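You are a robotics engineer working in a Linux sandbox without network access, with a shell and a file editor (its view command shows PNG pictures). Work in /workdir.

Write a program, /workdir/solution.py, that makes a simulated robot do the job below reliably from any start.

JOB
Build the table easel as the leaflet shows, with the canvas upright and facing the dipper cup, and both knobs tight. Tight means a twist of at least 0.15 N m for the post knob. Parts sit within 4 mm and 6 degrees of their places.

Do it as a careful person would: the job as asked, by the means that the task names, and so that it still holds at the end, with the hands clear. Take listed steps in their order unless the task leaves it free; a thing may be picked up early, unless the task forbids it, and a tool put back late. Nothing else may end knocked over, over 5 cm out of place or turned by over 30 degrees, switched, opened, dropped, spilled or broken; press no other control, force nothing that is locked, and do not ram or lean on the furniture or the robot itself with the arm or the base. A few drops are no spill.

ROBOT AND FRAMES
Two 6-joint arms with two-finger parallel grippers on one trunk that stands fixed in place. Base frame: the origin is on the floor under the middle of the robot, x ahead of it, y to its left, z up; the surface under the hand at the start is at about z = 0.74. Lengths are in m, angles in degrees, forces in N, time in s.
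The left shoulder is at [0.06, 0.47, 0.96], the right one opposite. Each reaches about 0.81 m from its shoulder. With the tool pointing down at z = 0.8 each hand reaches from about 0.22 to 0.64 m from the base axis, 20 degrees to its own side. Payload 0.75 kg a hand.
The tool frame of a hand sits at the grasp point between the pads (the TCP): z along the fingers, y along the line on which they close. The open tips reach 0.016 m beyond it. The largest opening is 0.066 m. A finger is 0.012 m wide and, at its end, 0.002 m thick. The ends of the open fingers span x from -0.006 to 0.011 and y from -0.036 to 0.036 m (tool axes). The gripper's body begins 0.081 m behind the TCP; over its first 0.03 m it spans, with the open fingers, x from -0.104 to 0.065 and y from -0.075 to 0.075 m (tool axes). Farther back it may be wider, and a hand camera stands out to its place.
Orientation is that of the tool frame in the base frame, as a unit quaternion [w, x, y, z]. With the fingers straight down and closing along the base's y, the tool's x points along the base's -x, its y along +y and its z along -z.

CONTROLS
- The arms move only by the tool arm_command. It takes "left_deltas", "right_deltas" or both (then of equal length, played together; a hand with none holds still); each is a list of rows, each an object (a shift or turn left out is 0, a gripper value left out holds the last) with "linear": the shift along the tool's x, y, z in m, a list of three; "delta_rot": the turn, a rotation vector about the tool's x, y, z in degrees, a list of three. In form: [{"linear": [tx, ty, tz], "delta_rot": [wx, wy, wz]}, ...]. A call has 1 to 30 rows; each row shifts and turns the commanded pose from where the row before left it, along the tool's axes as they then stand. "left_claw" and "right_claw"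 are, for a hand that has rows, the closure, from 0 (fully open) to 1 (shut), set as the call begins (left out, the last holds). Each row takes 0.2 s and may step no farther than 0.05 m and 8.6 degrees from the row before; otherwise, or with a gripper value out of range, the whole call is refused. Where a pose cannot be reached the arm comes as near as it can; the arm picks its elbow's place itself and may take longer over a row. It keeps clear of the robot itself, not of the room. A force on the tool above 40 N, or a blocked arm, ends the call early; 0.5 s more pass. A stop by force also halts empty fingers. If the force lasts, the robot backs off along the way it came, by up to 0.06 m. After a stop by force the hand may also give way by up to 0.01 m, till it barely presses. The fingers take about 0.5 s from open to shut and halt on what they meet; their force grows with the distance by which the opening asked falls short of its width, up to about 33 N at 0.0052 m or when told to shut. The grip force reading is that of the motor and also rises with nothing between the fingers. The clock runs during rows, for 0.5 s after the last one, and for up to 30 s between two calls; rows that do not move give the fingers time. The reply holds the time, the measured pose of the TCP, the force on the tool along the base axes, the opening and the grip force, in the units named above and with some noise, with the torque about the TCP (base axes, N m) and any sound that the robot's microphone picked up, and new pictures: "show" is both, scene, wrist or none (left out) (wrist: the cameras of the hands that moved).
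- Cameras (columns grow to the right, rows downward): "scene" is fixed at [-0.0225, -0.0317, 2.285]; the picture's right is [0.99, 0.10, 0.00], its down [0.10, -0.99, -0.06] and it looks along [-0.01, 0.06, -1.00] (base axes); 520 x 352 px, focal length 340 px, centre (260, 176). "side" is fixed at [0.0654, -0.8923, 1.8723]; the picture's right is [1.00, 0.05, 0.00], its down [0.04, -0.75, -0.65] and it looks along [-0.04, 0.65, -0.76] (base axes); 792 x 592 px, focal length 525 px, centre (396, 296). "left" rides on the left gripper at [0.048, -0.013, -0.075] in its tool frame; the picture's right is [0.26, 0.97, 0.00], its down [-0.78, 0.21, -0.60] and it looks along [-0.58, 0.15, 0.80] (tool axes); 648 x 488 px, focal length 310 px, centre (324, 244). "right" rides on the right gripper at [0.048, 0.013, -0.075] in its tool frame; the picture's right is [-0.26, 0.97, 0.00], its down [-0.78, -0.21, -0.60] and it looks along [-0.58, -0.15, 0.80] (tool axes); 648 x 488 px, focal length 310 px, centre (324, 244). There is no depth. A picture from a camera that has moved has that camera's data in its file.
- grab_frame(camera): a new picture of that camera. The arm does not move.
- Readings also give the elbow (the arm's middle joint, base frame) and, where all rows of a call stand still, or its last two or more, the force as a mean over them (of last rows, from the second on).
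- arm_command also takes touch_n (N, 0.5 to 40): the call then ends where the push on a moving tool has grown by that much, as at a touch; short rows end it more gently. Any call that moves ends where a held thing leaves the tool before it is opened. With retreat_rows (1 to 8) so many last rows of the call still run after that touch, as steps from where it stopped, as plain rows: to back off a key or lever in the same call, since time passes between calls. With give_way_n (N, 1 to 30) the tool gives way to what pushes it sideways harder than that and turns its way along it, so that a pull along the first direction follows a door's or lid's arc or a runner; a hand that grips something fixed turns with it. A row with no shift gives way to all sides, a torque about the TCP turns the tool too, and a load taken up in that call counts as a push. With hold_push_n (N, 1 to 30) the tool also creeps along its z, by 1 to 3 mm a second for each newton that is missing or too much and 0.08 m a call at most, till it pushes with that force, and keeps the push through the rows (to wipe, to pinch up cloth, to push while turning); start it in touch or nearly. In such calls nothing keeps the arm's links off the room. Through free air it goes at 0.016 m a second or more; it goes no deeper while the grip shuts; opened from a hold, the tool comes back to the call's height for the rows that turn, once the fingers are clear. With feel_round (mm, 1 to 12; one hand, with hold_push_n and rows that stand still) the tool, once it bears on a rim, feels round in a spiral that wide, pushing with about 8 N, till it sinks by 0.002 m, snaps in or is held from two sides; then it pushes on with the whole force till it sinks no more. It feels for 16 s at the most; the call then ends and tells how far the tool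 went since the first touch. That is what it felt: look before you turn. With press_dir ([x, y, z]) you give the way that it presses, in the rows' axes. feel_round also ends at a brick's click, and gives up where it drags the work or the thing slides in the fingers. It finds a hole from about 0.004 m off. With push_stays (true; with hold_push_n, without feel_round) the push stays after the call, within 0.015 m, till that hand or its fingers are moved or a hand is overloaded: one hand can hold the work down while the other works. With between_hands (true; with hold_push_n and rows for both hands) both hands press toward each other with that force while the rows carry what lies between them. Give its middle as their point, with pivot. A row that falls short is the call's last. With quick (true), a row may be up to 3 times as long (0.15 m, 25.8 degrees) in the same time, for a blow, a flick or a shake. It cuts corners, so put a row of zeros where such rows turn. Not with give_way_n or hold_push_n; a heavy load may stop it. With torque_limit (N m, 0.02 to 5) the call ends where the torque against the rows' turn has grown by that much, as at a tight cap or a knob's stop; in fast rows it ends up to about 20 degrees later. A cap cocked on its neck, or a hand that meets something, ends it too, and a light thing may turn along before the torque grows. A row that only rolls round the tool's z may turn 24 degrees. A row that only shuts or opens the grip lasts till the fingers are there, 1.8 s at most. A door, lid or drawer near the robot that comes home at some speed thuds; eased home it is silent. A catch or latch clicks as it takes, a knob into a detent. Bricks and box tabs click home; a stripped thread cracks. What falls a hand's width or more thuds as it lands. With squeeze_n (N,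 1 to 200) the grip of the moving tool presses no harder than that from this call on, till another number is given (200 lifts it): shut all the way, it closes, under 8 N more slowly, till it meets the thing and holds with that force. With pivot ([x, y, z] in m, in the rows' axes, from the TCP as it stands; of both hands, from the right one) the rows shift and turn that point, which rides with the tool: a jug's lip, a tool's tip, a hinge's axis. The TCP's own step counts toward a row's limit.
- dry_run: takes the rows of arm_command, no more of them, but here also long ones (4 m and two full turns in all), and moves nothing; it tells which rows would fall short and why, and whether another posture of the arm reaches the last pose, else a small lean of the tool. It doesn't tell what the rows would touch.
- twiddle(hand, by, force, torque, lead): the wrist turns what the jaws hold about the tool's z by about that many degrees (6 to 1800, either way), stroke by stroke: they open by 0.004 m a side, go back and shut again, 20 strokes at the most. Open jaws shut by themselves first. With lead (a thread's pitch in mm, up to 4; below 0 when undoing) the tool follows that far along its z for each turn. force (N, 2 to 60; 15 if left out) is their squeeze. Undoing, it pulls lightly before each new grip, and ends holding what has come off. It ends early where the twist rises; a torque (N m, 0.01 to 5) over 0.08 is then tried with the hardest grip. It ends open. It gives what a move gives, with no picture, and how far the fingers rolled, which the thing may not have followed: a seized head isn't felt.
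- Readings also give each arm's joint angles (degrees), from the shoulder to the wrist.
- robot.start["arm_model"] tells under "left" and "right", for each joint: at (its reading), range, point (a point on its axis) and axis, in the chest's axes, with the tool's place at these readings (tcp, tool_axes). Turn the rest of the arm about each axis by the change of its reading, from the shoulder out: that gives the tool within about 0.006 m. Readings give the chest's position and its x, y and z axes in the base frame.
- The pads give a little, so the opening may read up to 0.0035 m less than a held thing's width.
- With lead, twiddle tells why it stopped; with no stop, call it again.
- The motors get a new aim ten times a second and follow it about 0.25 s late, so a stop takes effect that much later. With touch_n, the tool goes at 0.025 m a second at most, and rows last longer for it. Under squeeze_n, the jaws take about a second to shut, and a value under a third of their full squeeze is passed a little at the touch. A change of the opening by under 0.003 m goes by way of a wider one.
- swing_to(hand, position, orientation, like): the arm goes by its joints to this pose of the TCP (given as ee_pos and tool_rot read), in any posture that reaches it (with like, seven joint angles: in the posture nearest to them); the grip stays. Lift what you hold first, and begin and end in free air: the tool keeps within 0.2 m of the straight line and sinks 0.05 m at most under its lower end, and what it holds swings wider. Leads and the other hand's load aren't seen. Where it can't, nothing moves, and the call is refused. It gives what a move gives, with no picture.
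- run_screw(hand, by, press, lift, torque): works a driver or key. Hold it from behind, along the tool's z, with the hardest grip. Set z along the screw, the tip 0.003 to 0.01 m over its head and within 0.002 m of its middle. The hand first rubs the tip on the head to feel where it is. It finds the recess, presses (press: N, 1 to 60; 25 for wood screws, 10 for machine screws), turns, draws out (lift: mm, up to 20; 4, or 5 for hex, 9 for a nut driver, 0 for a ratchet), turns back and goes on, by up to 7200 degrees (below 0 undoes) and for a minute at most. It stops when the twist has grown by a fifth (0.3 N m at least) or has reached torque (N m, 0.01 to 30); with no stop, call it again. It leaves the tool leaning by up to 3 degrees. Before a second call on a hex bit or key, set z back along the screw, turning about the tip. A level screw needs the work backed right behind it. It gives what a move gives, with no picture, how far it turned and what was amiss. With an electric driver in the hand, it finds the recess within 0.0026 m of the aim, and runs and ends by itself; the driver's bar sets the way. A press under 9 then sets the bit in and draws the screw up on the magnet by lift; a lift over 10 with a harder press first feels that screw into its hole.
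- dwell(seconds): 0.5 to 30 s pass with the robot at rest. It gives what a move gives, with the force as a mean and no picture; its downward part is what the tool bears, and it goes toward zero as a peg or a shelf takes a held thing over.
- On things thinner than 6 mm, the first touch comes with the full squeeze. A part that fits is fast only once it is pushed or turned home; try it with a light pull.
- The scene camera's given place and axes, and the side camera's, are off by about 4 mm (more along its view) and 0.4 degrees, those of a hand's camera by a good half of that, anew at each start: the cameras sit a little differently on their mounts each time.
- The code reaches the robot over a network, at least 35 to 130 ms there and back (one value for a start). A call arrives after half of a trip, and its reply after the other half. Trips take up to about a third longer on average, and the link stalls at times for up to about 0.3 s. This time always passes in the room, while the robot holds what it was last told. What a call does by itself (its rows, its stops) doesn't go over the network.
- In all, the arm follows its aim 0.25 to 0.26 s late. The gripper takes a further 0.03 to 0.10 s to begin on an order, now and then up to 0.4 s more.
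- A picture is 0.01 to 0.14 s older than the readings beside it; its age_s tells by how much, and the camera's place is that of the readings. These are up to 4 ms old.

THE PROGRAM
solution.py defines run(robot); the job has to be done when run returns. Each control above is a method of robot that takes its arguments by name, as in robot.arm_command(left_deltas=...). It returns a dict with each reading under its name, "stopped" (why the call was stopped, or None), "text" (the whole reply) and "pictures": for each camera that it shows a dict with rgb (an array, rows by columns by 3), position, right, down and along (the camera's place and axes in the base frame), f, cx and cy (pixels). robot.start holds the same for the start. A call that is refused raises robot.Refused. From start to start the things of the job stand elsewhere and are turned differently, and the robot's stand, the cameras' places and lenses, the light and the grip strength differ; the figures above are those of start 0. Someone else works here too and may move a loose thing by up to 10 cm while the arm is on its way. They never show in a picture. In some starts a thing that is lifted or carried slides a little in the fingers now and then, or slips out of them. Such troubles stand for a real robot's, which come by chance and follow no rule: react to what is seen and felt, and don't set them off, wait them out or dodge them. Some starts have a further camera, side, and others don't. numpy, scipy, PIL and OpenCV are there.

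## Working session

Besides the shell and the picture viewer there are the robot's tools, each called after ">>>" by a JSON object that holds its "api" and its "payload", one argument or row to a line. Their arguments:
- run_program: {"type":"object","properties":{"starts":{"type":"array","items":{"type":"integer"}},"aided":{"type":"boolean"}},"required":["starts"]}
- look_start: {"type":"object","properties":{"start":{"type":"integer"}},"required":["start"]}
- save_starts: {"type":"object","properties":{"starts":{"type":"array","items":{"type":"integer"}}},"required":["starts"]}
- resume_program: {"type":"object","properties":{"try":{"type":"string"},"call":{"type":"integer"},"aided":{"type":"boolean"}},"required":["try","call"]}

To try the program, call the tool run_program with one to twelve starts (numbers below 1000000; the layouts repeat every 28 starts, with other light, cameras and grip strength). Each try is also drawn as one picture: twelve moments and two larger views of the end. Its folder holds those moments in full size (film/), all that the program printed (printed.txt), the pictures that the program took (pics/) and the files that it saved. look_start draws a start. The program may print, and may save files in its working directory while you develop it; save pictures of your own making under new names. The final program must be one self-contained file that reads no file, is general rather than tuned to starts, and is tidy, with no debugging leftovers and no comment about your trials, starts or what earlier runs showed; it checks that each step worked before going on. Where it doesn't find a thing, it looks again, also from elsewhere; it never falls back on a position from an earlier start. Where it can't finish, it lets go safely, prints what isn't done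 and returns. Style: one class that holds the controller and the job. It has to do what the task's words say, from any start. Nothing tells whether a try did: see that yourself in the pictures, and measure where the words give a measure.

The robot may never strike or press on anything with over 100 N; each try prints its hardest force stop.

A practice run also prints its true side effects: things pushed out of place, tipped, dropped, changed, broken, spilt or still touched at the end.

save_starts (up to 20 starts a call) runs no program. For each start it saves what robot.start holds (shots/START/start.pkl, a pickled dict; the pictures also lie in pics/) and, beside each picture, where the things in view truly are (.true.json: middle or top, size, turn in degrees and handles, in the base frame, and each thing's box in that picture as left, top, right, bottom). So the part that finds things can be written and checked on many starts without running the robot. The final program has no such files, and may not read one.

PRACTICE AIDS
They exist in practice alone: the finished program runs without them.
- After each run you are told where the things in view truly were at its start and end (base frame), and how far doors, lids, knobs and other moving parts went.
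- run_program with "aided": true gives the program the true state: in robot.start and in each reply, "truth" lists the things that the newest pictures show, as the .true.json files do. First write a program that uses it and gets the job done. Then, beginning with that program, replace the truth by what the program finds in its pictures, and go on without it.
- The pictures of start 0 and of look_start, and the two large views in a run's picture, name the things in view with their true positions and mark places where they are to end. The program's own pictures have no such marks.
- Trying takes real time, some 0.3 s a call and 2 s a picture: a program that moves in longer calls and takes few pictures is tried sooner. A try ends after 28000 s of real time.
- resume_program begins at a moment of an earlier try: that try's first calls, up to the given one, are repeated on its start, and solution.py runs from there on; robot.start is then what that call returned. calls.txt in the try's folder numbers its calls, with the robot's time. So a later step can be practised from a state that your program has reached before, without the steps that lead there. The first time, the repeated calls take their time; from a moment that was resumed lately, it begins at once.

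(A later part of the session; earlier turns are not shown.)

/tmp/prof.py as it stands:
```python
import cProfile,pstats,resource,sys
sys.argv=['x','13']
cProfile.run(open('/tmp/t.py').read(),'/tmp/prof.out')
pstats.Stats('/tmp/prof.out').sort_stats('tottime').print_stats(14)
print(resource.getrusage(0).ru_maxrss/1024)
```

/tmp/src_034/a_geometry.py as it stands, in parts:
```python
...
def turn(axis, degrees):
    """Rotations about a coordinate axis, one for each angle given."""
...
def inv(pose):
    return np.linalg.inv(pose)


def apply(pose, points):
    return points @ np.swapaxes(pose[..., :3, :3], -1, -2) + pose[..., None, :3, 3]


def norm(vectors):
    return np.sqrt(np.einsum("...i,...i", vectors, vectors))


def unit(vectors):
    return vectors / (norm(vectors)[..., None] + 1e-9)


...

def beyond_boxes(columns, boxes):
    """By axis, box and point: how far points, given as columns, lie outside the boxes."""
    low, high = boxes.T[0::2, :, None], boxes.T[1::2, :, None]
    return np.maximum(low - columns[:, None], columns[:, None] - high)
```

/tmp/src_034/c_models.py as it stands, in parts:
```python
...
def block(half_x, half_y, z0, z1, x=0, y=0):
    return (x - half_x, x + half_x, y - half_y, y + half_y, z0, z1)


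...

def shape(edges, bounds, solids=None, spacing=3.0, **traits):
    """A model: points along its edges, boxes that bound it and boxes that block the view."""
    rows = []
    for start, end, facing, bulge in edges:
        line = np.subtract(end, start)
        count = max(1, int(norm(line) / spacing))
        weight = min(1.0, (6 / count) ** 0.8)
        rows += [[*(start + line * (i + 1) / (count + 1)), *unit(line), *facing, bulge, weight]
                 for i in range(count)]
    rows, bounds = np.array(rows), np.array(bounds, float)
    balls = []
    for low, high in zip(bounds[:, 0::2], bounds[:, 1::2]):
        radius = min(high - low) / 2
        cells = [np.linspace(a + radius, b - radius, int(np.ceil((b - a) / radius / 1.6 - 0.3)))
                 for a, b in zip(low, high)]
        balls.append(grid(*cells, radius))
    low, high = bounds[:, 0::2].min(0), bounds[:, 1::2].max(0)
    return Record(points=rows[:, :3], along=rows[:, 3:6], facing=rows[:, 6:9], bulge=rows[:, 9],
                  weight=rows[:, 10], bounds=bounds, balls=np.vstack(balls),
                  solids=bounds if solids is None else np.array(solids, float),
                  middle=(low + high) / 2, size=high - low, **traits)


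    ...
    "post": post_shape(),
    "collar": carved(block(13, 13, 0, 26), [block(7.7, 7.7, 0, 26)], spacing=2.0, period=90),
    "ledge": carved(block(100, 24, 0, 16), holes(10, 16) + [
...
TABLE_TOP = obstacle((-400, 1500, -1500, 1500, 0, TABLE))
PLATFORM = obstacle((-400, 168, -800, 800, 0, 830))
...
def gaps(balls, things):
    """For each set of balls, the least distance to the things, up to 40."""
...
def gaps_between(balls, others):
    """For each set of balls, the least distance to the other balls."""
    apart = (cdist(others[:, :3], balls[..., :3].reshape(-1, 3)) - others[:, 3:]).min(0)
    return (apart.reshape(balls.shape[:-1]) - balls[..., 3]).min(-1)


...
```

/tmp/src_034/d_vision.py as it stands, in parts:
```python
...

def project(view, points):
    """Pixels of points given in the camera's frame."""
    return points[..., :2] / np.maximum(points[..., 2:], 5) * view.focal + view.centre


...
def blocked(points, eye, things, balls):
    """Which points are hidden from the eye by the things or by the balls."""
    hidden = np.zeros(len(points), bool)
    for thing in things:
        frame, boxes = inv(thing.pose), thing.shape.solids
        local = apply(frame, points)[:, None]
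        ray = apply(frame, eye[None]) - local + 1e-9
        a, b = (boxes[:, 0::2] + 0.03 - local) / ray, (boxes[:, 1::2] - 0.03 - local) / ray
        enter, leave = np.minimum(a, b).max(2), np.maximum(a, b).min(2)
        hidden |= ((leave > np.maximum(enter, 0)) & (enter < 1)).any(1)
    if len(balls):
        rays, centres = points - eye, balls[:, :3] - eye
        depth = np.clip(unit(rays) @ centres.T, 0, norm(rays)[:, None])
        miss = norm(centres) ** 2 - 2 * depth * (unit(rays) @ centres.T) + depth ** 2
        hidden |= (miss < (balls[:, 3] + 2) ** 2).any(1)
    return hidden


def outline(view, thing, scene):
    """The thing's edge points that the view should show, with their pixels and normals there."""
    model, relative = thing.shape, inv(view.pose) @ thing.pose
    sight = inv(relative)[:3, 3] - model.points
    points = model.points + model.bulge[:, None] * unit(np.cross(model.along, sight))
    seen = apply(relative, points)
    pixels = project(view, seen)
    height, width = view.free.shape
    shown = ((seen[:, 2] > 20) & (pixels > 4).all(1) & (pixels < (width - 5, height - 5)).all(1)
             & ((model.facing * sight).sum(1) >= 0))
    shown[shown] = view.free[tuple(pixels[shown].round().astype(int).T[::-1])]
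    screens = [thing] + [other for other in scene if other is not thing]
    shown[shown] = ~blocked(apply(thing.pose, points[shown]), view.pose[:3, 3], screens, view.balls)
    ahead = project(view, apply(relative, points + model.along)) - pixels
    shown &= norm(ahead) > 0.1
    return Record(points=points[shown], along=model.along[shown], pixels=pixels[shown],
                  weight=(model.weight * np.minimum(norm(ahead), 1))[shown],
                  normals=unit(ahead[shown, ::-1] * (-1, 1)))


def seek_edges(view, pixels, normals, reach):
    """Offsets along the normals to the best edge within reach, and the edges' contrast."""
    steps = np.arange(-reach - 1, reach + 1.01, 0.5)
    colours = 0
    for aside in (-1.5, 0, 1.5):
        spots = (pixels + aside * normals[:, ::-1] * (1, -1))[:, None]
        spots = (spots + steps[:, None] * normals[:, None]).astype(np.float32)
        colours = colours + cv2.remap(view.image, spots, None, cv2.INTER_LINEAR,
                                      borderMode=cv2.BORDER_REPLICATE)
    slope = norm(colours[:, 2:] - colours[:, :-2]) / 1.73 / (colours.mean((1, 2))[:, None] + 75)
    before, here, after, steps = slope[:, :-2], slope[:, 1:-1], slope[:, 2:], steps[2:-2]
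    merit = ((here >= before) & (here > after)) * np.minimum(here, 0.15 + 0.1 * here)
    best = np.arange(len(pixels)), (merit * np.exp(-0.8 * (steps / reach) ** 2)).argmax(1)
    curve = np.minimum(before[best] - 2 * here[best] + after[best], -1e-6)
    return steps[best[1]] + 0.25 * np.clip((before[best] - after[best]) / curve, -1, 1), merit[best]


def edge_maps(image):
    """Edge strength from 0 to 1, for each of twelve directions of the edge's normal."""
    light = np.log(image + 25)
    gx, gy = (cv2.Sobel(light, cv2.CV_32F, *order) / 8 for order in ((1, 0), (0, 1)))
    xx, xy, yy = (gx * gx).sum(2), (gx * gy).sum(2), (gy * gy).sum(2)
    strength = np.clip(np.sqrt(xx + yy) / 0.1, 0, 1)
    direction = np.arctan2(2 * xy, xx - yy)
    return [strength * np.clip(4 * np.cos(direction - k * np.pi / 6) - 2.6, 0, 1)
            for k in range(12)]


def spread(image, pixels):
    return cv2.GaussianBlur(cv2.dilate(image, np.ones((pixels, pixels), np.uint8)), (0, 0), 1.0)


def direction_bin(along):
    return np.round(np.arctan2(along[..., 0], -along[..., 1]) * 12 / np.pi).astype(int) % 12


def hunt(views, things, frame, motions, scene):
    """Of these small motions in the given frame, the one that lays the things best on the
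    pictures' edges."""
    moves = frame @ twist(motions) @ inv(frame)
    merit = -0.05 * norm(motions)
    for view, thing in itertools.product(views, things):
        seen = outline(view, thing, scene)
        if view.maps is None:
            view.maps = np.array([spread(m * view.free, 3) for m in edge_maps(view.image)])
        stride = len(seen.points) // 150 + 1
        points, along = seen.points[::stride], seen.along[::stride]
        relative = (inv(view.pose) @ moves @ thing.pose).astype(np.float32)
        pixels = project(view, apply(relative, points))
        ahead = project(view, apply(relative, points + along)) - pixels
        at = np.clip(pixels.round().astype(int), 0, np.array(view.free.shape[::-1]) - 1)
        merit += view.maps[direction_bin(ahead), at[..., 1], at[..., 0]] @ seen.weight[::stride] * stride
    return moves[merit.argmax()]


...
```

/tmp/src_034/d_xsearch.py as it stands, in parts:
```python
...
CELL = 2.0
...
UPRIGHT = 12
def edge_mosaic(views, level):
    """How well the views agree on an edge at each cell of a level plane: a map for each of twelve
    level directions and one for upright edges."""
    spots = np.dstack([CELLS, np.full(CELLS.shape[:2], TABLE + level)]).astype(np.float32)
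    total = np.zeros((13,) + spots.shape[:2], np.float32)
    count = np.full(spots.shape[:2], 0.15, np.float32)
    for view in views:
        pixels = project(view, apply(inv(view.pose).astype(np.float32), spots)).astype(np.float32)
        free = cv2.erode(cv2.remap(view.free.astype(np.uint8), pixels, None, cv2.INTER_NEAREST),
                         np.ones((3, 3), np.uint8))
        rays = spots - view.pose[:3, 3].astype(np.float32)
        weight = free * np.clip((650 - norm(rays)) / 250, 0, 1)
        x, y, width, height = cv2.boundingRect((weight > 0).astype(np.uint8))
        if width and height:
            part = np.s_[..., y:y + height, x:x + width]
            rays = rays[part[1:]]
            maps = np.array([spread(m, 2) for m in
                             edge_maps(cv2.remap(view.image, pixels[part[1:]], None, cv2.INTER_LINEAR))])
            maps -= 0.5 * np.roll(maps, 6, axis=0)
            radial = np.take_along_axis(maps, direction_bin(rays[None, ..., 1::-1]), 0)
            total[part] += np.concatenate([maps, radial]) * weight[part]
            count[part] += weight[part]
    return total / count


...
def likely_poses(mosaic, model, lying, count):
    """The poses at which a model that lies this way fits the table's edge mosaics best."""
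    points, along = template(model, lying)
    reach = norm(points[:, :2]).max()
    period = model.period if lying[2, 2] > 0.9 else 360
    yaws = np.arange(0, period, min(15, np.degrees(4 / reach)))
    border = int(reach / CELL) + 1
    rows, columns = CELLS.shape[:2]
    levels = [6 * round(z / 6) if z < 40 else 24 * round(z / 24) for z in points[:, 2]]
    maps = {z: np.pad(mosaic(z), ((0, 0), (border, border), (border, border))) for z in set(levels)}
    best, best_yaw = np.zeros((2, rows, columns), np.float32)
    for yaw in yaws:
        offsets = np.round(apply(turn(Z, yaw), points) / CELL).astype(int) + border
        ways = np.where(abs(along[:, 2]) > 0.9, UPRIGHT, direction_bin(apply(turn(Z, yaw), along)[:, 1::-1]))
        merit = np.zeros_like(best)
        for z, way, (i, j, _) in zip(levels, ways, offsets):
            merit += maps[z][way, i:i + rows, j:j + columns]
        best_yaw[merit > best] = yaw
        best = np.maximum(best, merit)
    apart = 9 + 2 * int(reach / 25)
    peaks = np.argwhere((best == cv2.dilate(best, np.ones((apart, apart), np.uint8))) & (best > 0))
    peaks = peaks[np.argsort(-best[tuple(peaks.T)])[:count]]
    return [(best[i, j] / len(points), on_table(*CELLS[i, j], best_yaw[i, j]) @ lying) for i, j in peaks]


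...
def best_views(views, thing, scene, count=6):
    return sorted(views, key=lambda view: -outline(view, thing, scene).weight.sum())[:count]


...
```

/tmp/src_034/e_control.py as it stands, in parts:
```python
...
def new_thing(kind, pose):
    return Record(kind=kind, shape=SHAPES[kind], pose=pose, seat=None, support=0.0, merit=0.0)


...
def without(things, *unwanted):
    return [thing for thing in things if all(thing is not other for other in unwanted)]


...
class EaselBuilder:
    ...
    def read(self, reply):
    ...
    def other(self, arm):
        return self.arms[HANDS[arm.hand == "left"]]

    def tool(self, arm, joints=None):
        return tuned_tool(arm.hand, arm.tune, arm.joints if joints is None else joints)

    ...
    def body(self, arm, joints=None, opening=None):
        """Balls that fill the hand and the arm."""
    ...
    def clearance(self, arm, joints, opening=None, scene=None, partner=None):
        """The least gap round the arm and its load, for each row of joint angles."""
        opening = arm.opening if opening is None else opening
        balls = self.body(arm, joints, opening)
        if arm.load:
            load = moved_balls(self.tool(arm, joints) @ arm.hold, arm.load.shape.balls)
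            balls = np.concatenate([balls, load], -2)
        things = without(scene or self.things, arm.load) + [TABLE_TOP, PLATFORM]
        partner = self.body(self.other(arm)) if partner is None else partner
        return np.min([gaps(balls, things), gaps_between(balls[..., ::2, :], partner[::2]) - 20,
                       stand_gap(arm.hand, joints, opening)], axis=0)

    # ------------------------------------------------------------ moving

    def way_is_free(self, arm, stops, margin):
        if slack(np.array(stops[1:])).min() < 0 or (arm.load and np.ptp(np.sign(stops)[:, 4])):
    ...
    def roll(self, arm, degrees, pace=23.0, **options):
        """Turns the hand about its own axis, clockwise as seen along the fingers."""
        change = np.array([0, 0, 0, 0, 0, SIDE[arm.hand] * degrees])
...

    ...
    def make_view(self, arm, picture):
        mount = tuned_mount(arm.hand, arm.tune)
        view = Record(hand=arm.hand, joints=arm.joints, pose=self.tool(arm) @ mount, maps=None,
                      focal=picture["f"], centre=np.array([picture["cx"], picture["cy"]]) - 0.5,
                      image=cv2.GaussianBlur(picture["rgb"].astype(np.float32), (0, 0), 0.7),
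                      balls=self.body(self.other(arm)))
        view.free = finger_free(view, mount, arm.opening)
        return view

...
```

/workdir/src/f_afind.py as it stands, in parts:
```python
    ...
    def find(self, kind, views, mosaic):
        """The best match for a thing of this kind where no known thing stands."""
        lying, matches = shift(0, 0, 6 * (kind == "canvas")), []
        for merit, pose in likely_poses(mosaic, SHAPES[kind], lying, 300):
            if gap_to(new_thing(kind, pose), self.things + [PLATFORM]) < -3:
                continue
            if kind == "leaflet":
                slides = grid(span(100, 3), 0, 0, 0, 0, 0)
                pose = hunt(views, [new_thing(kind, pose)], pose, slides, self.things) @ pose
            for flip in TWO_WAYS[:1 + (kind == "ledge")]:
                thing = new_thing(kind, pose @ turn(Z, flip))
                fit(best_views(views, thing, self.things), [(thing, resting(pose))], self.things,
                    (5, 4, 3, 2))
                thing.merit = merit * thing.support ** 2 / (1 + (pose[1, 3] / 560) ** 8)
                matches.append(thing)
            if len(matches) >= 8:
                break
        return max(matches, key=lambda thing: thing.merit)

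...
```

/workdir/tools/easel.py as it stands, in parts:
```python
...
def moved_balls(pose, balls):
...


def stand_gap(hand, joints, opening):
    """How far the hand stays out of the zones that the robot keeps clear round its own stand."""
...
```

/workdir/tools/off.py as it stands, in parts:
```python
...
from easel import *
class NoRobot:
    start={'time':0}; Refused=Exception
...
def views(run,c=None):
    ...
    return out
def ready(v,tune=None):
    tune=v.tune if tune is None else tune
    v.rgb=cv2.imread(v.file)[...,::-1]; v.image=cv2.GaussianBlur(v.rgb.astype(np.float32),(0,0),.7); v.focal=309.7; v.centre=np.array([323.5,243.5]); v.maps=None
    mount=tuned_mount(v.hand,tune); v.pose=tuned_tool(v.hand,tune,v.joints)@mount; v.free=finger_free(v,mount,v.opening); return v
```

View /workdir/view/a.png

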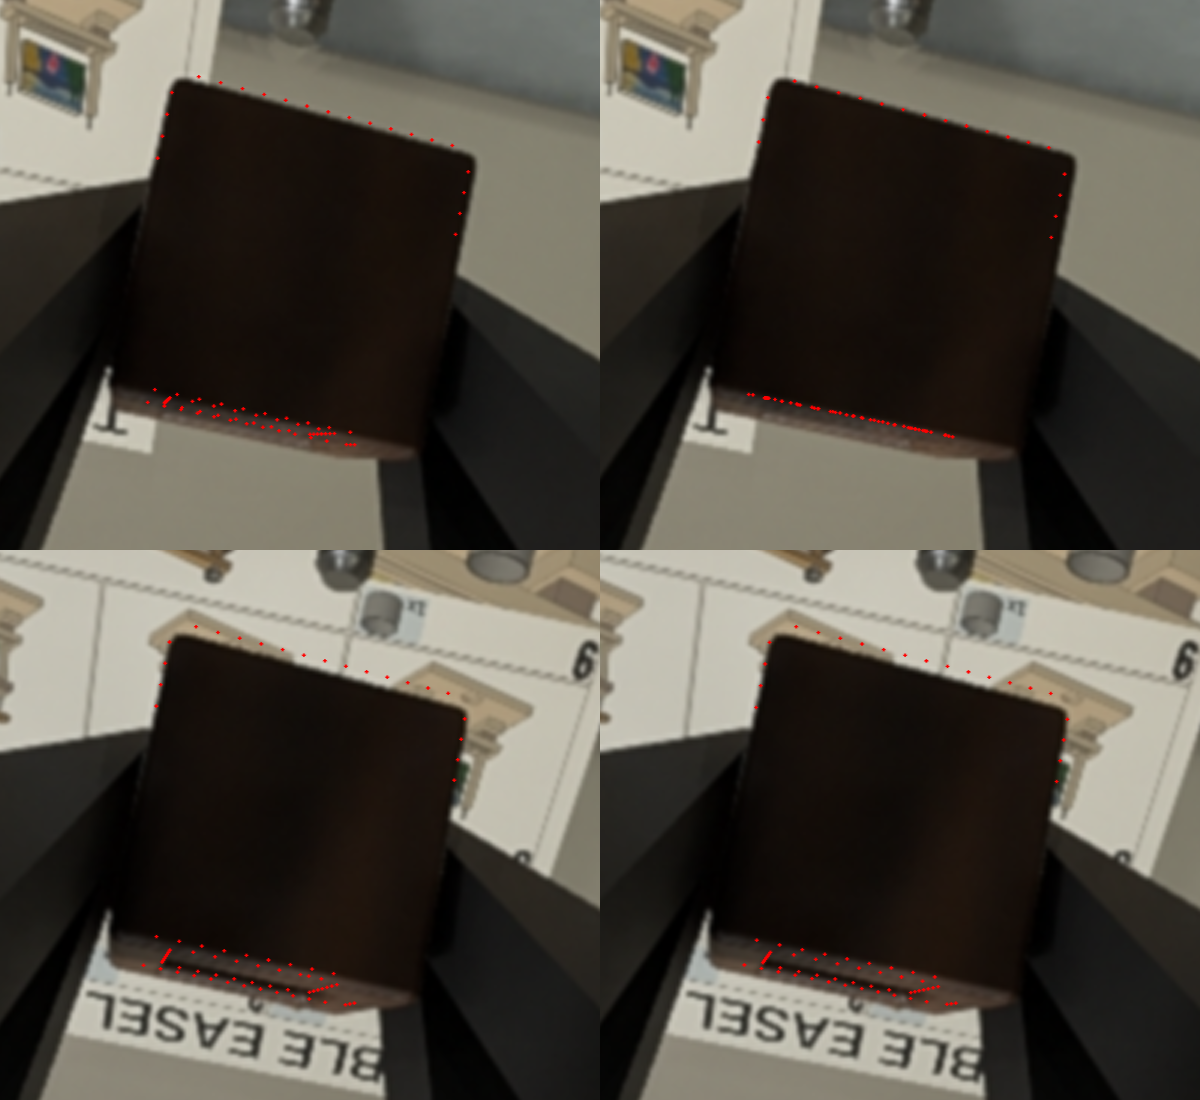

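```bash
cd /workdir; for r in 030 031; do echo == $r; cut -c1-220 runs/${r}_start2/printed.txt | tail -42; done; sed -n '330,420p' runs/034_start13/printed.txt | cut -c1-160
```

```text
== 030
[514 822s]    regrip 24.400000000000002 [ 0.16  0.29 -0.22 -0.02 -0.    0.22]
[514 822s] CK 
[515 823s] roll 0.32 [373.27  81.91 970.01] [2.1, -3.7, 5.9] 0.04
[516 824s] roll 0.29 [373.78  82.01 969.82] [3.8, -3.5, 8.1] 0.06
[517 826s] roll 0.67 [373.48  81.71 969.72] [0.3, -0.6, 2.5] 0.04
[518 827s] roll 0.64 [373.08  81.81 969.61] [1.3, -2.9, 4.9] 0.06
[519 829s] roll 0.38 [373.48  82.31 969.3 ] [2.0, -3.4, 6.1] 0.02
[520 830s] roll 0.23 [373.98  82.91 968.99] [-0.6, 0.3, 3.6] 0.04
[521 831s] roll 0.74 [374.18  83.01 968.79] [0.8, -1.5, 3.6] 0.08
[522 833s] roll 0.52 [374.28  83.11 968.69] [0.3, -0.7, 2.5] 0.04
[523 834s] roll 0.56 [373.98  82.81 968.59] [1.0, -2.0, 3.0] 0.04
[524 835s] roll 0.56 [373.38  82.91 968.77] [-0.6, 0.6, 0.8] 0.06
[525 836s] ([0.366, 0.081, 0.956], -6.0, 1) ([0.366, 0.001, 0.942], 91.0, 1)
[528 842s]   back [ 1.29  0.73 11.37  0.16 -0.15 -0.  ]
[529 844s]   settled in 1 [-0.75 -0.22  0.27]
[530 846s]    regrip 24.2 [ 0.05 -0.42 -0.51  0.15 -0.15  0.3 ]
[530 846s] CK 
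[531 847s] roll 0.52 [373.07  81.6  969.82] [3.6, -4.2, 9.2] 0.04
[532 848s] roll 0.79 [373.88  82.01 969.62] [1.0, -1.5, 2.9] 0.08
[533 850s] roll 1.37 [374.28  82.52 969.4 ] [0.6, -0.4, 4.5] 0.17
[534 851s] roll 1.19 [373.48  83.72 969.17] [-0.2, 0.2, 7.9] 0.16
[535 853s] roll 1.03 [377.11  89.57 969.87] [1.2, 2.6, 5.4] 0.06
   STOPPED 536 arm_command stopped in row 4 (left hand): the held thing left the tool; the commanded pose is now the measured one
Traceback (most recent call last):
  File "solution.py", line 1212, in run
    try: c.main()
         ~~~~~~^^
  File "solution.py", line 1263, in main
    r=s.roll(arm,30,pace=8,torque_limit=.2); s.p('roll %.2f'%(arm.joints[5]-arm.aim[5]),s.tool(arm)[:3,3],s.F(arm),r['left_wrist_torque'][2])
  File "solution.py", line 809, in roll
    return self.steer(arm, arm.aim + steps * change, **options)
           ~~~~~~~~~~^^^^^^^^^^^^^^^^^^^^^^^^^^^^^^^^^^^^^^^^^^
  File "solution.py", line 1192, in steer
    q0=arm.joints; a0=arm.aim; r=EaselBuilder.steer(s,arm,aims,**o); s.moves.append((s.robot.n,'steer',arm.hand,q0,a0,np.array(aims),arm.joints,arm.load and arm.load.kind)); return r
                                 ~~~~~~~~~~~~~~~~~~^^^^^^^^^^^^^^^^
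  File "solution.py", line 756, in steer
    reply = self.take_note(arm, self.robot.arm_command(**part, **options))
  File "solution.py", line 768, in take_note
    raise LookupError(f"the {lost.kind} slipped out of the fingers")
LookupError: the knob slipped out of the fingers
[536 855s] CK end
real 207 s cpu 2
== 031
[533 849s] 105 lag 0.25 [-0.03 -0.04] [373.58  82.21 969.72] 24.4 ('foot', [342, 1, 759], -89.0) ('post', [365, 81, 855], -180.0) ('rail', [367, 0, 942], 90.0) ('knob', [367, 81, 956], -52.0)
[535 851s] 99 lag 0.15 [-0.03 -0.06] [373.48  82.21 969.91] 24.4 ('foot', [342, 1, 759], -89.0) ('post', [365, 81, 855], -180.0) ('rail', [367, 1, 942], 90.0) ('knob', [367, 81, 956], -58.0)
[537 853s] 93 lag 0.55 [-0.03 -0.  ] [373.58  82.31 969.81] 24.4 ('foot', [342, 1, 759], -89.0) ('post', [365, 81, 855], -180.0) ('rail', [367, 1, 942], 90.0) ('knob', [367, 81, 956], -63.0)
[539 855s] 87 lag 0.55 [-0.06 -0.04] [373.58  82.41 969.7 ] 24.5 ('foot', [342, 1, 759], -89.0) ('post', [365, 81, 855], -180.0) ('rail', [367, 1, 942], 90.0) ('knob', [367, 81, 956], -69.0)
[541 857s] 81 lag 0.45 [-0.05 -0.05] [373.38  82.51 969.7 ] 24.5 ('foot', [342, 1, 759], -89.0) ('post', [365, 81, 855], -180.0) ('rail', [367, 1, 942], 89.0) ('knob', [367, 81, 956], -75.0)
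[543 859s] 75 lag 0.75 [-0.09 -0.1 ] [373.58  82.51 969.6 ] 24.5 ('foot', [342, 1, 759], -89.0) ('post', [365, 81, 855], 180.0) ('rail', [366, 1, 942], 89.0) ('knob', [367, 81, 956], -81.0)
[545 860s] 69 lag 0.65 [-0.13 -0.1 ] [372.98  82.51 969.7 ] 24.5 ('foot', [342, 1, 759], -89.0) ('post', [365, 81, 855], 180.0) ('rail', [365, 1, 942], 89.0) ('knob', [367, 81, 956], -87.0)
[547 862s] 63 lag 1.05 [-0.16 -0.15] [373.08  82.61 969.6 ] 24.5 ('foot', [342, 1, 759], -89.0) ('post', [365, 81, 855], 179.0) ('rail', [365, 1, 942], 88.0) ('knob', [367, 81, 956], -93.0)
[549 864s] 57 lag 1.05 [-0.23 -0.17] [373.08  82.61 969.6 ] 24.5 ('foot', [342, 1, 759], -89.0) ('post', [365, 81, 855], 179.0) ('rail', [364, 1, 942], 88.0) ('knob', [367, 81, 956], -98.0)
[551 866s] 51 lag 1.45 [-0.29 -0.22] [372.98  82.91 969.39] 24.4 ('foot', [342, 1, 759], -89.0) ('post', [365, 81, 855], 179.0) ('rail', [364, 1, 942], 88.0) ('knob', [367, 81, 956], -104.0)
[553 868s] 45 lag 1.85 [-0.27 -0.22] [373.48  82.92 969.39] 24.4 ('foot', [342, 1, 759], -89.0) ('post', [365, 81, 855], 179.0) ('rail', [365, 0, 942], 88.0) ('knob', [367, 81, 956], -108.0)
[555 870s] 39 lag 1.75 [-0.26 -0.26] [373.38  83.01 969.39] 24.7 ('foot', [342, 1, 759], -89.0) ('post', [366, 81, 855], 179.0) ('rail', [365, 0, 942], 88.0) ('knob', [368, 81, 956], -110.0)
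[557 872s] 33 lag 1.85 [-0.27 -0.26] [373.08  83.42 969.37] 25.1 ('foot', [342, 1, 759], -89.0) ('post', [366, 81, 855], 179.0) ('rail', [366, 0, 942], 88.0) ('knob', [369, 81, 956], -111.0)
[559 874s] 27 lag 1.15 [-0.19 -0.19] [373.08  84.32 969.45] 24.1 ('foot', [342, 1, 759], -89.0) ('post', [366, 81, 855], 179.0) ('rail', [368, 0, 942], 88.0) ('knob', [370, 81, 956], -111.0)
[559 874s] CK end
real 76 s cpu 2
[756 1899s]   settled in 2 [ 0.6 -0.5 -0.6]
[774 1932s]   wind 304 0.06 24.5
[782 1952s]   settled in 5 [-0.4 -0.2  1.3]
[800 1985s]   wind 300 0.08 24.4
[804 1996s]   settled in 1 [-0.1 -0.1 -0.4]
[822 2028s]   wind 292 0.10 24.3
[826 2039s]   settled in 1 [-0.2 -0.4  0.8]
[844 2071s]   wind 300 0.09 24.5
[850 2086s]   settled in 3 [0.3 0.7 0.3]
[868 2119s]   wind 298 0.09 24.4
[874 2134s]   settled in 3 [ 0.1 -0.2  1.6]
[892 2167s]   wind 301 0.08 24.3
[902 2191s]   settled in 7 [-0.2  0.5 -2.9]
[919 2222s]   wind 106 0.26 24.5
[922 2228s]   foot 0.1 0.1 1.0 0.2 -0.1 -0.9 | foot 0.51/4 post 0.58/4 post 0.77/10 knob 0.86/112 SEAT -0.3 -0.3 0.5 0.1 -0.1 -0.1
[922 2228s] CK step knob cpu 407
[922 2228s] take knob right cost 12 tilt 0 [ 274. -173.  740.] final
[931 2250s]   locate knob [0.6 0.4 0.1 1.6] sup 0.74/53 err 5/3
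[934 2257s]   settled in 1 [-0.1  0.2  0.9]
[935 2259s]   grip 24.9 33.1 [ 0.3 -0.3  0.5  0.2  0.3 -0. ]
[945 2288s]   foot -0.5 0.2 -0.6 -0.0 0.1 0.5 | foot 0.63/30 post 0.79/12 post 0.62/6 knob 0.78/7 knob 0.84/61 
[945 2288s]   hold [-0.3  0.2 -1.   0.1 -1.4 -0. ] 2
[948 2295s]   foot 0.5 0.1 0.2 0.1 -0.1 -0.3 | foot 0.64/26 post 0.70/9 post 0.60/6 knob 0.78/7 knob 0.81/62 
[948 2295s]   hold [ 0.  -0.  -0.3 -0.2 -0.8 -0. ] 2
[955 2313s]   settled in 7 [0.8 0.6 2.9 0.8 0.6 2.9]
[957 2316s]   foot -0.2 -0.4 -0.4 -0.1 0.1 0.1 | foot 0.66/28 post 0.66/7 post 0.58/5 knob 0.71/5 knob 0.81/62 
[957 2316s]   hold [ 0.2 -0.  -0.   0.1 -1.6 -0. ] 2
[957 2316s]   h 4.0 [0.1 0.5 2.  0.1 0.5 2. ]
[974 2349s]   wind 304 0.06 24.9
[980 2364s]   settled in 3 [-0.4 -0.5  0.6]
[998 2397s]   wind 295 0.09 24.2
[1003 2410s]   settled in 2 [-0.  -0.2 -1.2]
[1021 2443s]   wind 297 0.09 24.2
[1025 2453s]   settled in 1 [-0.9 -0.2  0.1]
[1043 2486s]   wind 295 0.08 24.7
[1047 2497s]   settled in 1 [-0.  -0.5 -0.2]
[1065 2530s]   wind 300 0.07 24.5
[1069 2541s]   settled in 1 [ 0.4 -0.1  0.5]
[1087 2574s]   wind 292 0.09 24.5
[1092 2586s]   settled in 2 [-0.3 -0.9 -0.4]
[1110 2619s]   wind 300 0.07 24.5
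[1115 2632s]   settled in 2 [-0.3  0.4 -0.1]
[1136 2670s]   wind 81 0.25 24.3
[1139 2677s]   foot 0.7 0.3 0.2 0.0 -0.1 0.2 | foot 0.81/66 post 0.00/0 post 0.00/0 knob 0.81/110 SEAT 0.2 0.1 0.5 0.1 -0.0 0.1
[1139 2677s] calib 29 med 1.2 max 2.5 [2.4 1. ]
[1139 2677s] CK step cup cpu 423
[1139 2677s] take cup left cost 26 tilt 30 [301. 199. 740.] final
[1149 2702s]   locate cup [ 0.3  3.2 -0.3 -0.9] sup 0.40/58 err 3/4
[1154 2713s]   settled in 3 [ 0.5 -0.4 -0.2]
[1155 2716s]   grip 36.6 33.0 [ 2.5 -1.7 -0.5 -0.1 -0.4  0.1]
[1160 2733s]   foot 0.3 -0.3 0.3 0.3 -0.0 0.0 | foot 0.73/82 post 0.00/0 post 0.00/0 knob 0.00/0 cup 0.65/36 
[1160 2733s]   hold [ 2.2  0.5 -0.   0.1 -2.9 -0. ] 1
[1163 2740s]   foot -0.1 -0.3 -0.2 -0.3 -0.1 0.2 | foot 0.73/42 post 0.00/0 post 0.00/0 knob 0.00/0 cup 0.70/35 
[1163 2740s]   hold [-1.  -0.4  0.7  0.1  2.   0. ] 1
[1164 2743s]   settled in 1 [ 0.   0.5 -0.4  0.   0.5 -0.4]
[1166 2747s]   foot -0.3 -0.6 -0.0 -0.1 -0.1 -0.2 | foot 0.72/31 post 0.00/0 post 0.00/0 knob 0.00/0 cup 0.74/25 
[1166 2747s]   hold [-1.8 -0.1  0.8 -0.3  0.6 -0. ] 1
[1166 2747s]   h 0.3 [-0.6  0.4  2.2 -0.6  0.4  2.2]
[1168 2751s]   foot 0.4 0.2 -0.2 0.0 0.0 0.2 | foot 0.73/30 post 0.00/0 post 0.00/0 knob 0.00/0 cup 0.75/25 
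[1168 2751s]   hold [-0.5 -0.1  0.2  0.1 -0.3 -0. ] 1
[1168 2751s]   h 0.0 [-0.2  0.7  0.9 -0.2  0.7  0.9]
[1171 2759s]   foot -0.1 0.3 0.5 0.2 0.2 -0.2 | foot 0.79/72 post 0.00/0 post 0.46/2 cup 0.61/45 SEAT 0.2 0.5 0.7 -0.3 -0.1 -0.4
[1171 2759s] calib 30 med 1.2 max 2.5 [1.  1.6]
[1176 2772s] CK end cpu 437
real 6844 s cpu 437
```

```bash
cd /workdir; cat > /tmp/a3.py <<'E'
from off import *
V=views('034_start13'); out=[]
for n,box in ((420,(250,90,410,260)),(520,(250,90,410,260)),(263,(240,0,440,215)),(557,(150,50,480,400)),(654,(150,50,480,400)),(726,(220,80,430,300))):
    v=[ready(v) for v in V if v.n==n][0]; im=v.rgb[box[1]:box[3],box[0]:box[2],::-1].astype(float)
    out.append(cv2.resize((255*(im/255)**.6).astype(np.uint8),(560,595),interpolation=cv2.INTER_CUBIC))
cv2.imwrite('view/a.png',np.vstack([np.hstack(out[:3]),np.hstack(out[3:])]))
E
./py /tmp/a3.py
```

```text
(no output)
```

View /workdir/view/a.png

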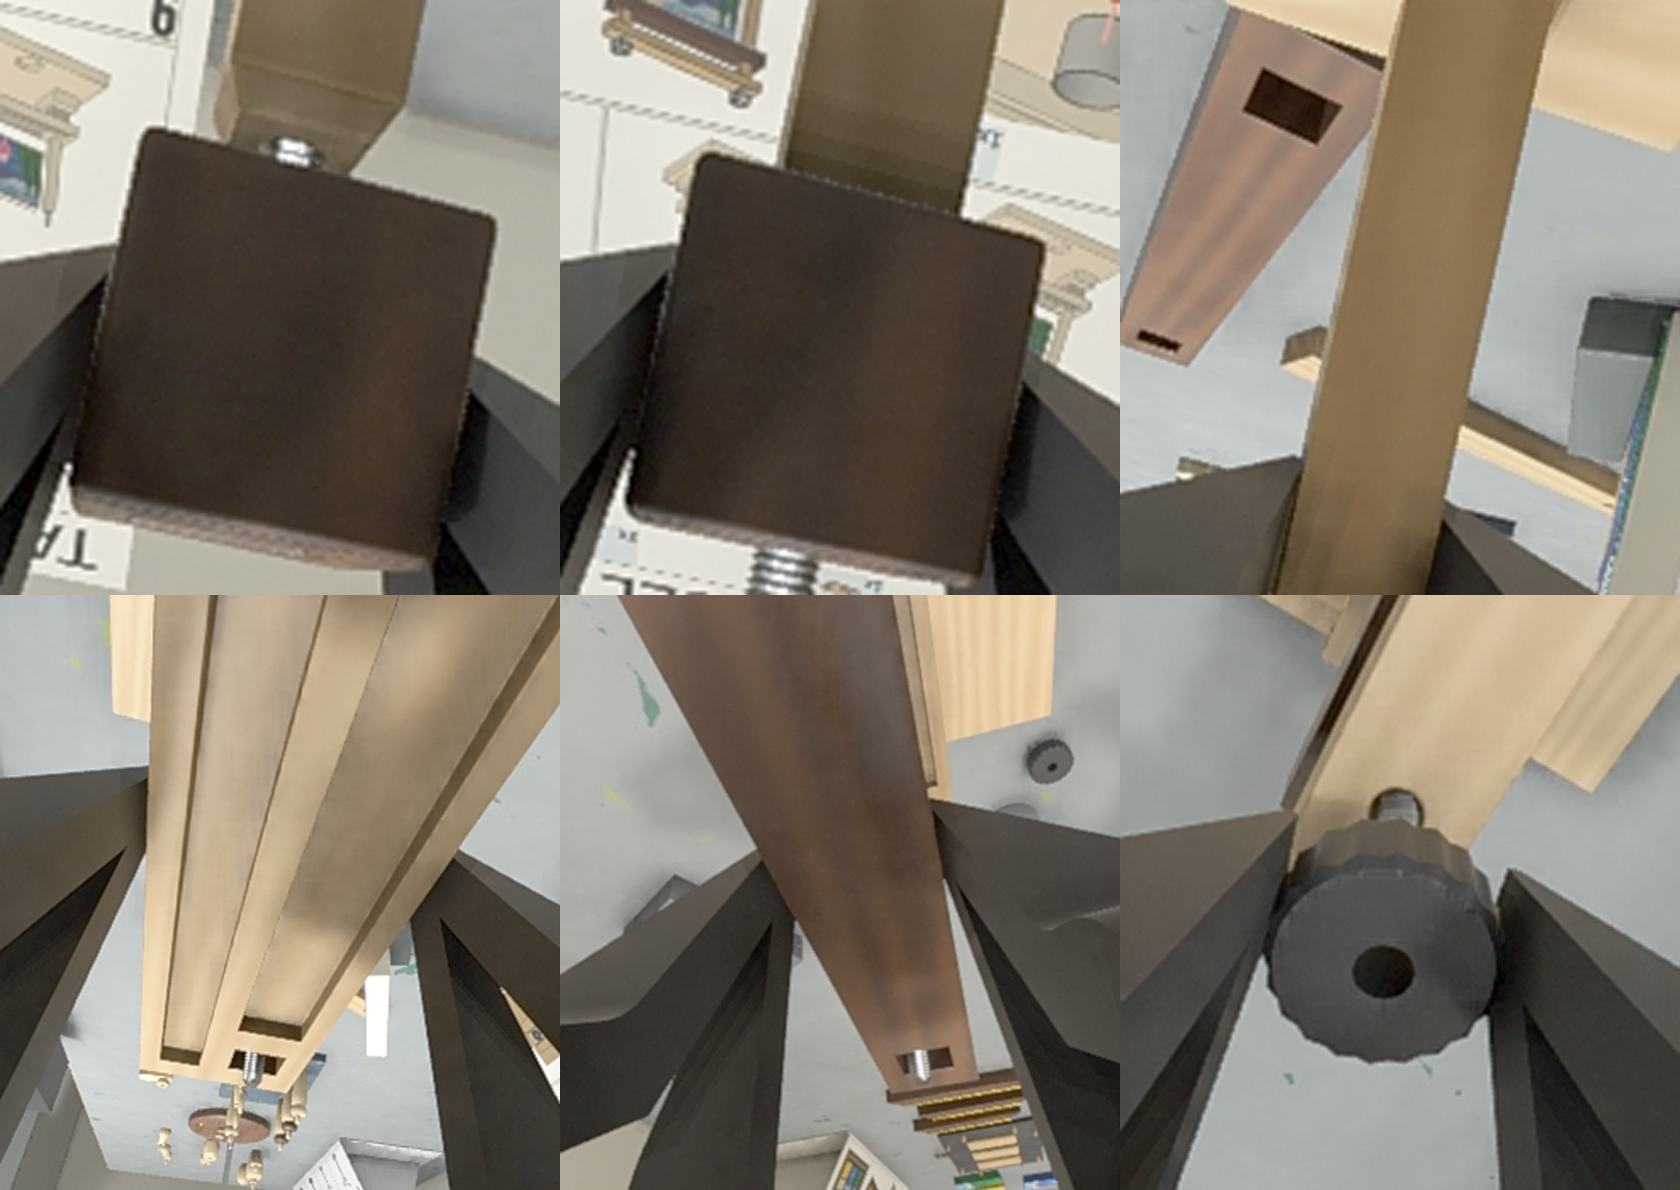

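```bash
cd /workdir; python3 - <<'E'
import re
def sub(f,a,b,n=1):
    s=open(f).read(); assert s.count(a)>=1,(f,a); open(f,'w').write(s.replace(a,b) if n==0 else s.replace(a,b,n))
f='src/c_models.py'
sub(f,'''def shape(edges, bounds, solids=None, spacing=3.0, **traits):
    """A model: points along its edges, boxes that bound it and boxes that block the view."""''','''def shape(edges, bounds, solids=None, spacing=3.0, rounding=0.0, **traits):
    """A model: points along its edges with the outer faces that they lie on, boxes that bound it
    and boxes that block the view."""''')
sub(f,'''    return Record(points=rows[:, :3], along=rows[:, 3:6], facing=rows[:, 6:9], bulge=rows[:, 9],
                  weight=rows[:, 10], bounds=bounds, balls=np.vstack(balls),''','''    faces = 1.0 * np.isclose(rows[:, :3], high) - np.isclose(rows[:, :3], low)
    return Record(points=rows[:, :3], along=rows[:, 3:6], facing=rows[:, 6:9], bulge=rows[:, 9],
                  faces=faces, rounding=rounding * (norm(faces) > 1.1),
                  weight=rows[:, 10], bounds=bounds, balls=np.vstack(balls),''')
sub(f,'''[block(7.7, 7.7, 0, 26)], spacing=2.0, period=90),''','''[block(7.7, 7.7, 0, 26)], spacing=2.0, rounding=1.0,
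                     period=90),''')
f='src/d_vision.py'
sub(f,'''    """The thing's edge points that the view should show, with their pixels and normals there."""
    model, relative = thing.shape, inv(view.pose) @ thing.pose
    sight = inv(relative)[:3, 3] - model.points
    points = model.points + model.bulge[:, None] * unit(np.cross(model.along, sight))
    seen = apply(relative, points)
    pixels = project(view, seen)
    height, width = view.free.shape
    shown = ((seen[:, 2] > 20) & (pixels > 4).all(1) & (pixels < (width - 5, height - 5)).all(1)
             & ((model.facing * sight).sum(1) >= 0))
    shown[shown] = view.free[tuple(pixels[shown].round().astype(int).T[::-1])]
    screens = [thing] + [other for other in scene if other is not thing]
    shown[shown] = ~blocked(apply(thing.pose, points[shown]), view.pose[:3, 3], screens, view.balls)
''','''    """The thing's edge points that the view should show, with their pixels and normals there.
    Of a face that is seen at a grazing angle, only the silhouette counts."""
    model, relative = thing.shape, inv(view.pose) @ thing.pose
    sight = unit(inv(relative)[:3, 3] - model.points)
    aside, aspect = unit(np.cross(model.along, sight)), model.faces * sight
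    silhouette = (aspect < 0).any(1)
    sharp = model.points + model.bulge[:, None] * aside
    outward = np.where(silhouette[:, None], aside * (aside * model.faces).sum(1)[:, None], model.faces)
    points = sharp + model.rounding[:, None] * (unit(outward) - model.faces)
    seen = apply(relative, points)
    pixels = project(view, seen)
    height, width = view.free.shape
    shown = ((seen[:, 2] > 20) & (pixels > 4).all(1) & (pixels < (width - 5, height - 5)).all(1)
             & ((model.facing * sight).sum(1) >= 0)
             & (silhouette | ~((aspect > 0) & (aspect < GRAZING)).any(1)))
    shown[shown] = view.free[tuple(pixels[shown].round().astype(int).T[::-1])]
    screens = [thing] + [other for other in scene if other is not thing]
    shown[shown] = ~blocked(apply(thing.pose, sharp[shown]), view.pose[:3, 3], screens, view.balls)
''')
sub(f,'''

def project(view''','''GRAZING = 0.12


def project(view''')
sub(f,'''    hidden = np.zeros(len(points), bool)
    for thing in things:
        frame, boxes = inv(thing.pose), thing.shape.solids
        local = apply(frame, points)[:, None]
        ray = apply(frame, eye[None]) - local + 1e-9
        a, b = (boxes[:, 0::2] + 0.03 - local) / ray, (boxes[:, 1::2] - 0.03 - local) / ray
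        enter, leave = np.minimum(a, b).max(2), np.maximum(a, b).min(2)
        hidden |= ((leave > np.maximum(enter, 0)) & (enter < 1)).any(1)
    if len(balls):
        rays, centres = points - eye, balls[:, :3] - eye
        depth = np.clip(unit(rays) @ centres.T, 0, norm(rays)[:, None])
        miss = norm(centres) ** 2 - 2 * depth * (unit(rays) @ centres.T) + depth ** 2
        hidden |= (miss < (balls[:, 3] + 2) ** 2).any(1)
    return hidden
''','''    rays = points - eye

    def meeting(centres, radii):
        ahead = (centres - eye) @ unit(rays).T
        depth = np.clip(ahead, 0, norm(rays))
        return (norm(centres - eye) ** 2 - radii ** 2)[:, None] < depth * (2 * ahead - depth)

    hidden = meeting(balls[:, :3], balls[:, 3] + 2).any(0) if len(balls) else np.zeros(len(rays), bool)
    middles = np.array([thing.pose[:3] @ (*thing.shape.middle, 1) for thing in things])
    reaches = norm(np.array([thing.shape.size for thing in things])) / 2
    for thing, near in zip(things, meeting(middles, reaches)):
        if near.any():
            axes, boxes = thing.pose[:3, :3].T, thing.shape.solids
            start, way = axes @ (eye - thing.pose[:3, 3]), (axes @ rays[near].T)[:, None] + 1e-9
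            a, b = ((corner - start).T[..., None] / way
                    for corner in (boxes[:, 0::2] + 0.03, boxes[:, 1::2] - 0.03))
            enter, leave = np.minimum(a, b).max(0), np.maximum(a, b).min(0)
            hidden[near] |= ((leave > np.maximum(enter, 0)) & (enter < 1)).any(0)
    return hidden
''')
sub(f,'''        colours = colours + cv2.remap(view.image, spots, None, cv2.INTER_LINEAR,
                                      borderMode=cv2.BORDER_REPLICATE)''','''        colours = colours + 1.0 * cv2.remap(view.image, spots, None, cv2.INTER_LINEAR,
                                            borderMode=cv2.BORDER_REPLICATE)''')
sub(f,'''def edge_maps(image):
    """Edge strength from 0 to 1, for each of twelve directions of the edge's normal."""
    light = np.log(image + 25)
    gx, gy = (cv2.Sobel(light, cv2.CV_32F, *order) / 8 for order in ((1, 0), (0, 1)))
    xx, xy, yy = (gx * gx).sum(2), (gx * gy).sum(2), (gy * gy).sum(2)
    strength = np.clip(np.sqrt(xx + yy) / 0.1, 0, 1)
    direction = np.arctan2(2 * xy, xx - yy)
    return [strength * np.clip(4 * np.cos(direction - k * np.pi / 6) - 2.6, 0, 1)
            for k in range(12)]


def spread(image, pixels):
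    return cv2.GaussianBlur(cv2.dilate(image, np.ones((pixels, pixels), np.uint8)), (0, 0), 1.0)
''','''def edge_maps(image, free, spread):
    """Edge strength in per cent, for each of twelve directions of the edge's normal."""
    light = np.log(image.astype(np.float32) + 25)
    gx, gy = (cv2.Sobel(light, cv2.CV_32F, *order) / 8 for order in ((1, 0), (0, 1)))
    xx, xy, yy = (np.einsum("ijk,ijk->ij", a, b) for a, b in ((gx, gx), (gx, gy), (gy, gy)))
    strength = np.minimum(1000 * np.sqrt(xx + yy), 100) * free
    direction, brush = np.arctan2(2 * xy, xx - yy), np.ones((spread, spread), np.uint8)
    maps = (strength * np.clip(4 * np.cos(direction - k * np.pi / 6) - 2.6, 0, 1) for k in range(12))
    return np.array([cv2.GaussianBlur(cv2.dilate(m.astype(np.uint8), brush), (0, 0), 1) for m in maps])
''')
sub(f,'''            view.maps = np.array([spread(m * view.free, 3) for m in edge_maps(view.image)])
        stride = len(seen.points) // 150 + 1
        points, along = seen.points[::stride], seen.along[::stride]
        relative = (inv(view.pose) @ moves @ thing.pose).astype(np.float32)
        pixels = project(view, apply(relative, points))
        ahead = project(view, apply(relative, points + along)) - pixels
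        at = np.clip(pixels.round().astype(int), 0, np.array(view.free.shape[::-1]) - 1)
        merit += view.maps[direction_bin(ahead), at[..., 1], at[..., 0]] @ seen.weight[::stride] * stride
''','''            view.maps = edge_maps(view.image, view.free, 3)
        stride = len(seen.points) // 150 + 1
        points, along, weight = seen.points[::stride], seen.along[::stride], seen.weight[::stride]
        for some in batches(len(moves), 500):
            relative = inv(view.pose) @ moves[some] @ thing.pose
            pixels = project(view, apply(relative, points))
            ways = direction_bin(project(view, apply(relative, points + along)) - pixels)
            at = np.clip(pixels.round().astype(int), 0, np.array(view.free.shape[::-1]) - 1)
            merit[some] += view.maps[ways, at[..., 1], at[..., 0]] @ weight * stride / 100
''')
f='src/a_geometry.py'
sub(f,'''def beyond_boxes''','''def batches(count, size):
    return [slice(i, i + size) for i in range(0, count, size)]


def beyond_boxes''')
f='src/d_xsearch.py'
sub(f,'''            maps = np.array([spread(m, 2) for m in
                             edge_maps(cv2.remap(view.image, pixels[part[1:]], None, cv2.INTER_LINEAR))])
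            maps -= 0.5 * np.roll(maps, 6, axis=0)
            radial = np.take_along_axis(maps, direction_bin(rays[None, ..., 1::-1]), 0)
            total[part] += np.concatenate([maps, radial]) * weight[part]
            count[part] += weight[part]
    return total / count
''','''            plan = cv2.remap(view.image, pixels[part[1:]], None, cv2.INTER_LINEAR)
            maps = edge_maps(plan, 1, 2).astype(np.int8)
            maps -= np.roll(maps, 6, axis=0) // 2
            radial = np.take_along_axis(maps, direction_bin(rays[None, ..., 1::-1]), 0)
            for layer, added in zip(total[part], [*maps, *radial]):
                layer += added * weight[part]
            count[part] += weight[part]
    return np.array([np.round(layer / count).astype(np.int8) for layer in total])
''')
sub(f,'''    maps = {z: np.pad(mosaic(z), ((0, 0), (border, border), (border, border))) for z in set(levels)}
    best, best_yaw = np.zeros((2, rows, columns), np.float32)
    for yaw in yaws:
        offsets = np.round(apply(turn(Z, yaw), points) / CELL).astype(int) + border
        ways = np.where(abs(along[:, 2]) > 0.9, UPRIGHT, direction_bin(apply(turn(Z, yaw), along)[:, 1::-1]))
        merit = np.zeros_like(best)
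        for z, way, (i, j, _) in zip(levels, ways, offsets):
            merit += maps[z][way, i:i + rows, j:j + columns]
''','''    best, best_yaw = np.zeros((2, rows, columns), np.float32)
    for yaw in yaws:
        offsets = border - np.round(apply(turn(Z, yaw), points) / CELL).astype(int)
        ways = direction_bin(apply(turn(Z, yaw), along)[:, 1::-1])
        ways[abs(along[:, 2]) > 0.9] = UPRIGHT
        merit = np.zeros((rows + 2 * border, columns + 2 * border), np.int16)
        for z, way, (i, j, _) in zip(levels, ways, offsets):
            merit[i:i + rows, j:j + columns] += mosaic(z)[way]
        merit = merit[border:-border, border:-border] / np.float32(100 * len(points))
''')
sub(f,"return [(best[i, j] / len(points), on_table","return [(best[i, j], on_table")
f='src/f_afind.py'
sub(f,'''                pose = hunt(views, [new_thing(kind, pose)], pose, slides, self.things) @ pose''','''                leaflet = new_thing(kind, pose)
                nearest = best_views(views, leaflet, self.things, 4)
                pose = hunt(nearest, [leaflet], pose, slides, self.things) @ pose''')
f='src/e_control.py'
sub(f,'''picture["rgb"].astype(np.float32), (0, 0), 0.7)''','''picture["rgb"].astype(np.uint8), (0, 0), 0.7)''')
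sub(f,'''        opening = arm.opening if opening is None else opening
        balls = self.body(arm, joints, opening)
        if arm.load:
            load = moved_balls(self.tool(arm, joints) @ arm.hold, arm.load.shape.balls)
            balls = np.concatenate([balls, load], -2)
        things = without(scene or self.things, arm.load) + [TABLE_TOP, PLATFORM]
        partner = self.body(self.other(arm)) if partner is None else partner
        return np.min([gaps(balls, things), gaps_between(balls[..., ::2, :], partner[::2]) - 20,
                       stand_gap(arm.hand, joints, opening)], axis=0)
''','''        opening = arm.opening if opening is None else opening
        things = without(scene or self.things, arm.load) + [TABLE_TOP, PLATFORM]
        partner = self.body(self.other(arm)) if partner is None else partner
        rows, least = joints.reshape(-1, 6), np.empty(joints.shape[:-1])
        for some in batches(len(rows), 400):
            balls = self.body(arm, rows[some], opening)
            if arm.load:
                load = moved_balls(self.tool(arm, rows[some]) @ arm.hold, arm.load.shape.balls)
                balls = np.concatenate([balls, load], -2)
            least.flat[some] = np.min([gaps(balls, things), stand_gap(arm.hand, rows[some], opening),
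                                       gaps_between(balls[:, ::2], partner[::2]) - 20], axis=0)
        return least
''')
sub('tools/off.py','v.rgb.astype(np.float32)','np.ascontiguousarray(v.rgb)')
sub('tools/off.py','v.maps=None','v.maps=None; v.rgb=v.rgb if KEEP else None')
sub('tools/off.py','class NoRobot','KEEP=False\nclass NoRobot')
E
./mk.py; OMP_NUM_THREADS=1 OPENBLAS_NUM_THREADS=1 ./py /tmp/prof.py 2>&1 | cut -c1-170
```

```text
[0 0s] find holder [544. 230. 739.] 119 m 0.27 s 0.68 err 4/0
[0 0s] find canvas [ 460. -259.  746.] -72 m 0.65 s 0.90 err 5/0
[0 0s] find ledge [264. 269. 740.] -53 m 0.62 s 0.90 err 3/0
[0 0s] find rail [222.  12. 739.] 86 m 0.69 s 0.97 err 3/0
[0 0s] find clamp [ 314. -228.  741.] 74 m 0.67 s 0.92 err 4/0
[0 0s] find collar [377. 240. 739.] 64 m 0.72 s 0.94 err 2/0
[0 0s] find collar [329. 409. 740.] 1 m 0.60 s 0.96 err 3/1
[0 0s] find cup [323.  25. 741.] 10 m 0.46 s 0.74 err 3/1
[0 0s] find leaflet [ 687. -151.  740.] -87 m 0.35 s 0.74 err 7/1
[0 0s] find knob [318.  99. 741.] -3 m 0.61 s 0.94 err 3/1
[0 0s] find knob [ 197. -257.  739.] -1 m 0.27 s 0.72 err 2/3
[-72] 32.687302112579346
Tue Dec 22 01:14:45 2026    /tmp/prof.out

         4400009 function calls (4376948 primitive calls) in 34.412 seconds

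   Ordered by: internal time
   List reduced from 2622 to 14 due to restriction <14>

   ncalls  tottime  percall  cumtime  percall filename:lineno(function)
       11    7.370    0.670   17.065    1.551 /workdir/tools/easel.py:649(likely_poses)
    14130    1.902    0.000    1.902    0.000 /workdir/tools/easel.py:426(project)
    64262    1.793    0.000    1.793    0.000 {built-in method numpy._core._multiarray_umath.c_einsum}
     4336    1.334    0.000    7.251    0.002 /workdir/tools/easel.py:463(outline)
     2691    1.301    0.000    1.441    0.001 /workdir/tools/easel.py:513(<genexpr>)
        9    1.253    0.139    9.211    1.023 /workdir/tools/easel.py:606(edge_mosaic)
     1688    1.245    0.001    1.898    0.001 /workdir/tools/easel.py:489(seek_edges)
    20434    1.153    0.000    1.265    0.000 /workdir/tools/easel.py:62(apply)
       90    1.106    0.012   10.794    0.120 /workdir/tools/easel.py:548(fit)
     4424    1.027    0.000    3.187    0.001 /workdir/tools/easel.py:440(blocked)
      207    0.902    0.004    4.356    0.021 /workdir/tools/easel.py:506(edge_maps)
   106262    0.856    0.000    0.856    0.000 {method 'reduce' of 'numpy.ufunc' objects}
     2506    0.723    0.000    0.723    0.000 {GaussianBlur}
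     5460    0.697    0.000    0.697    0.000 {remap}


226.10546875
```

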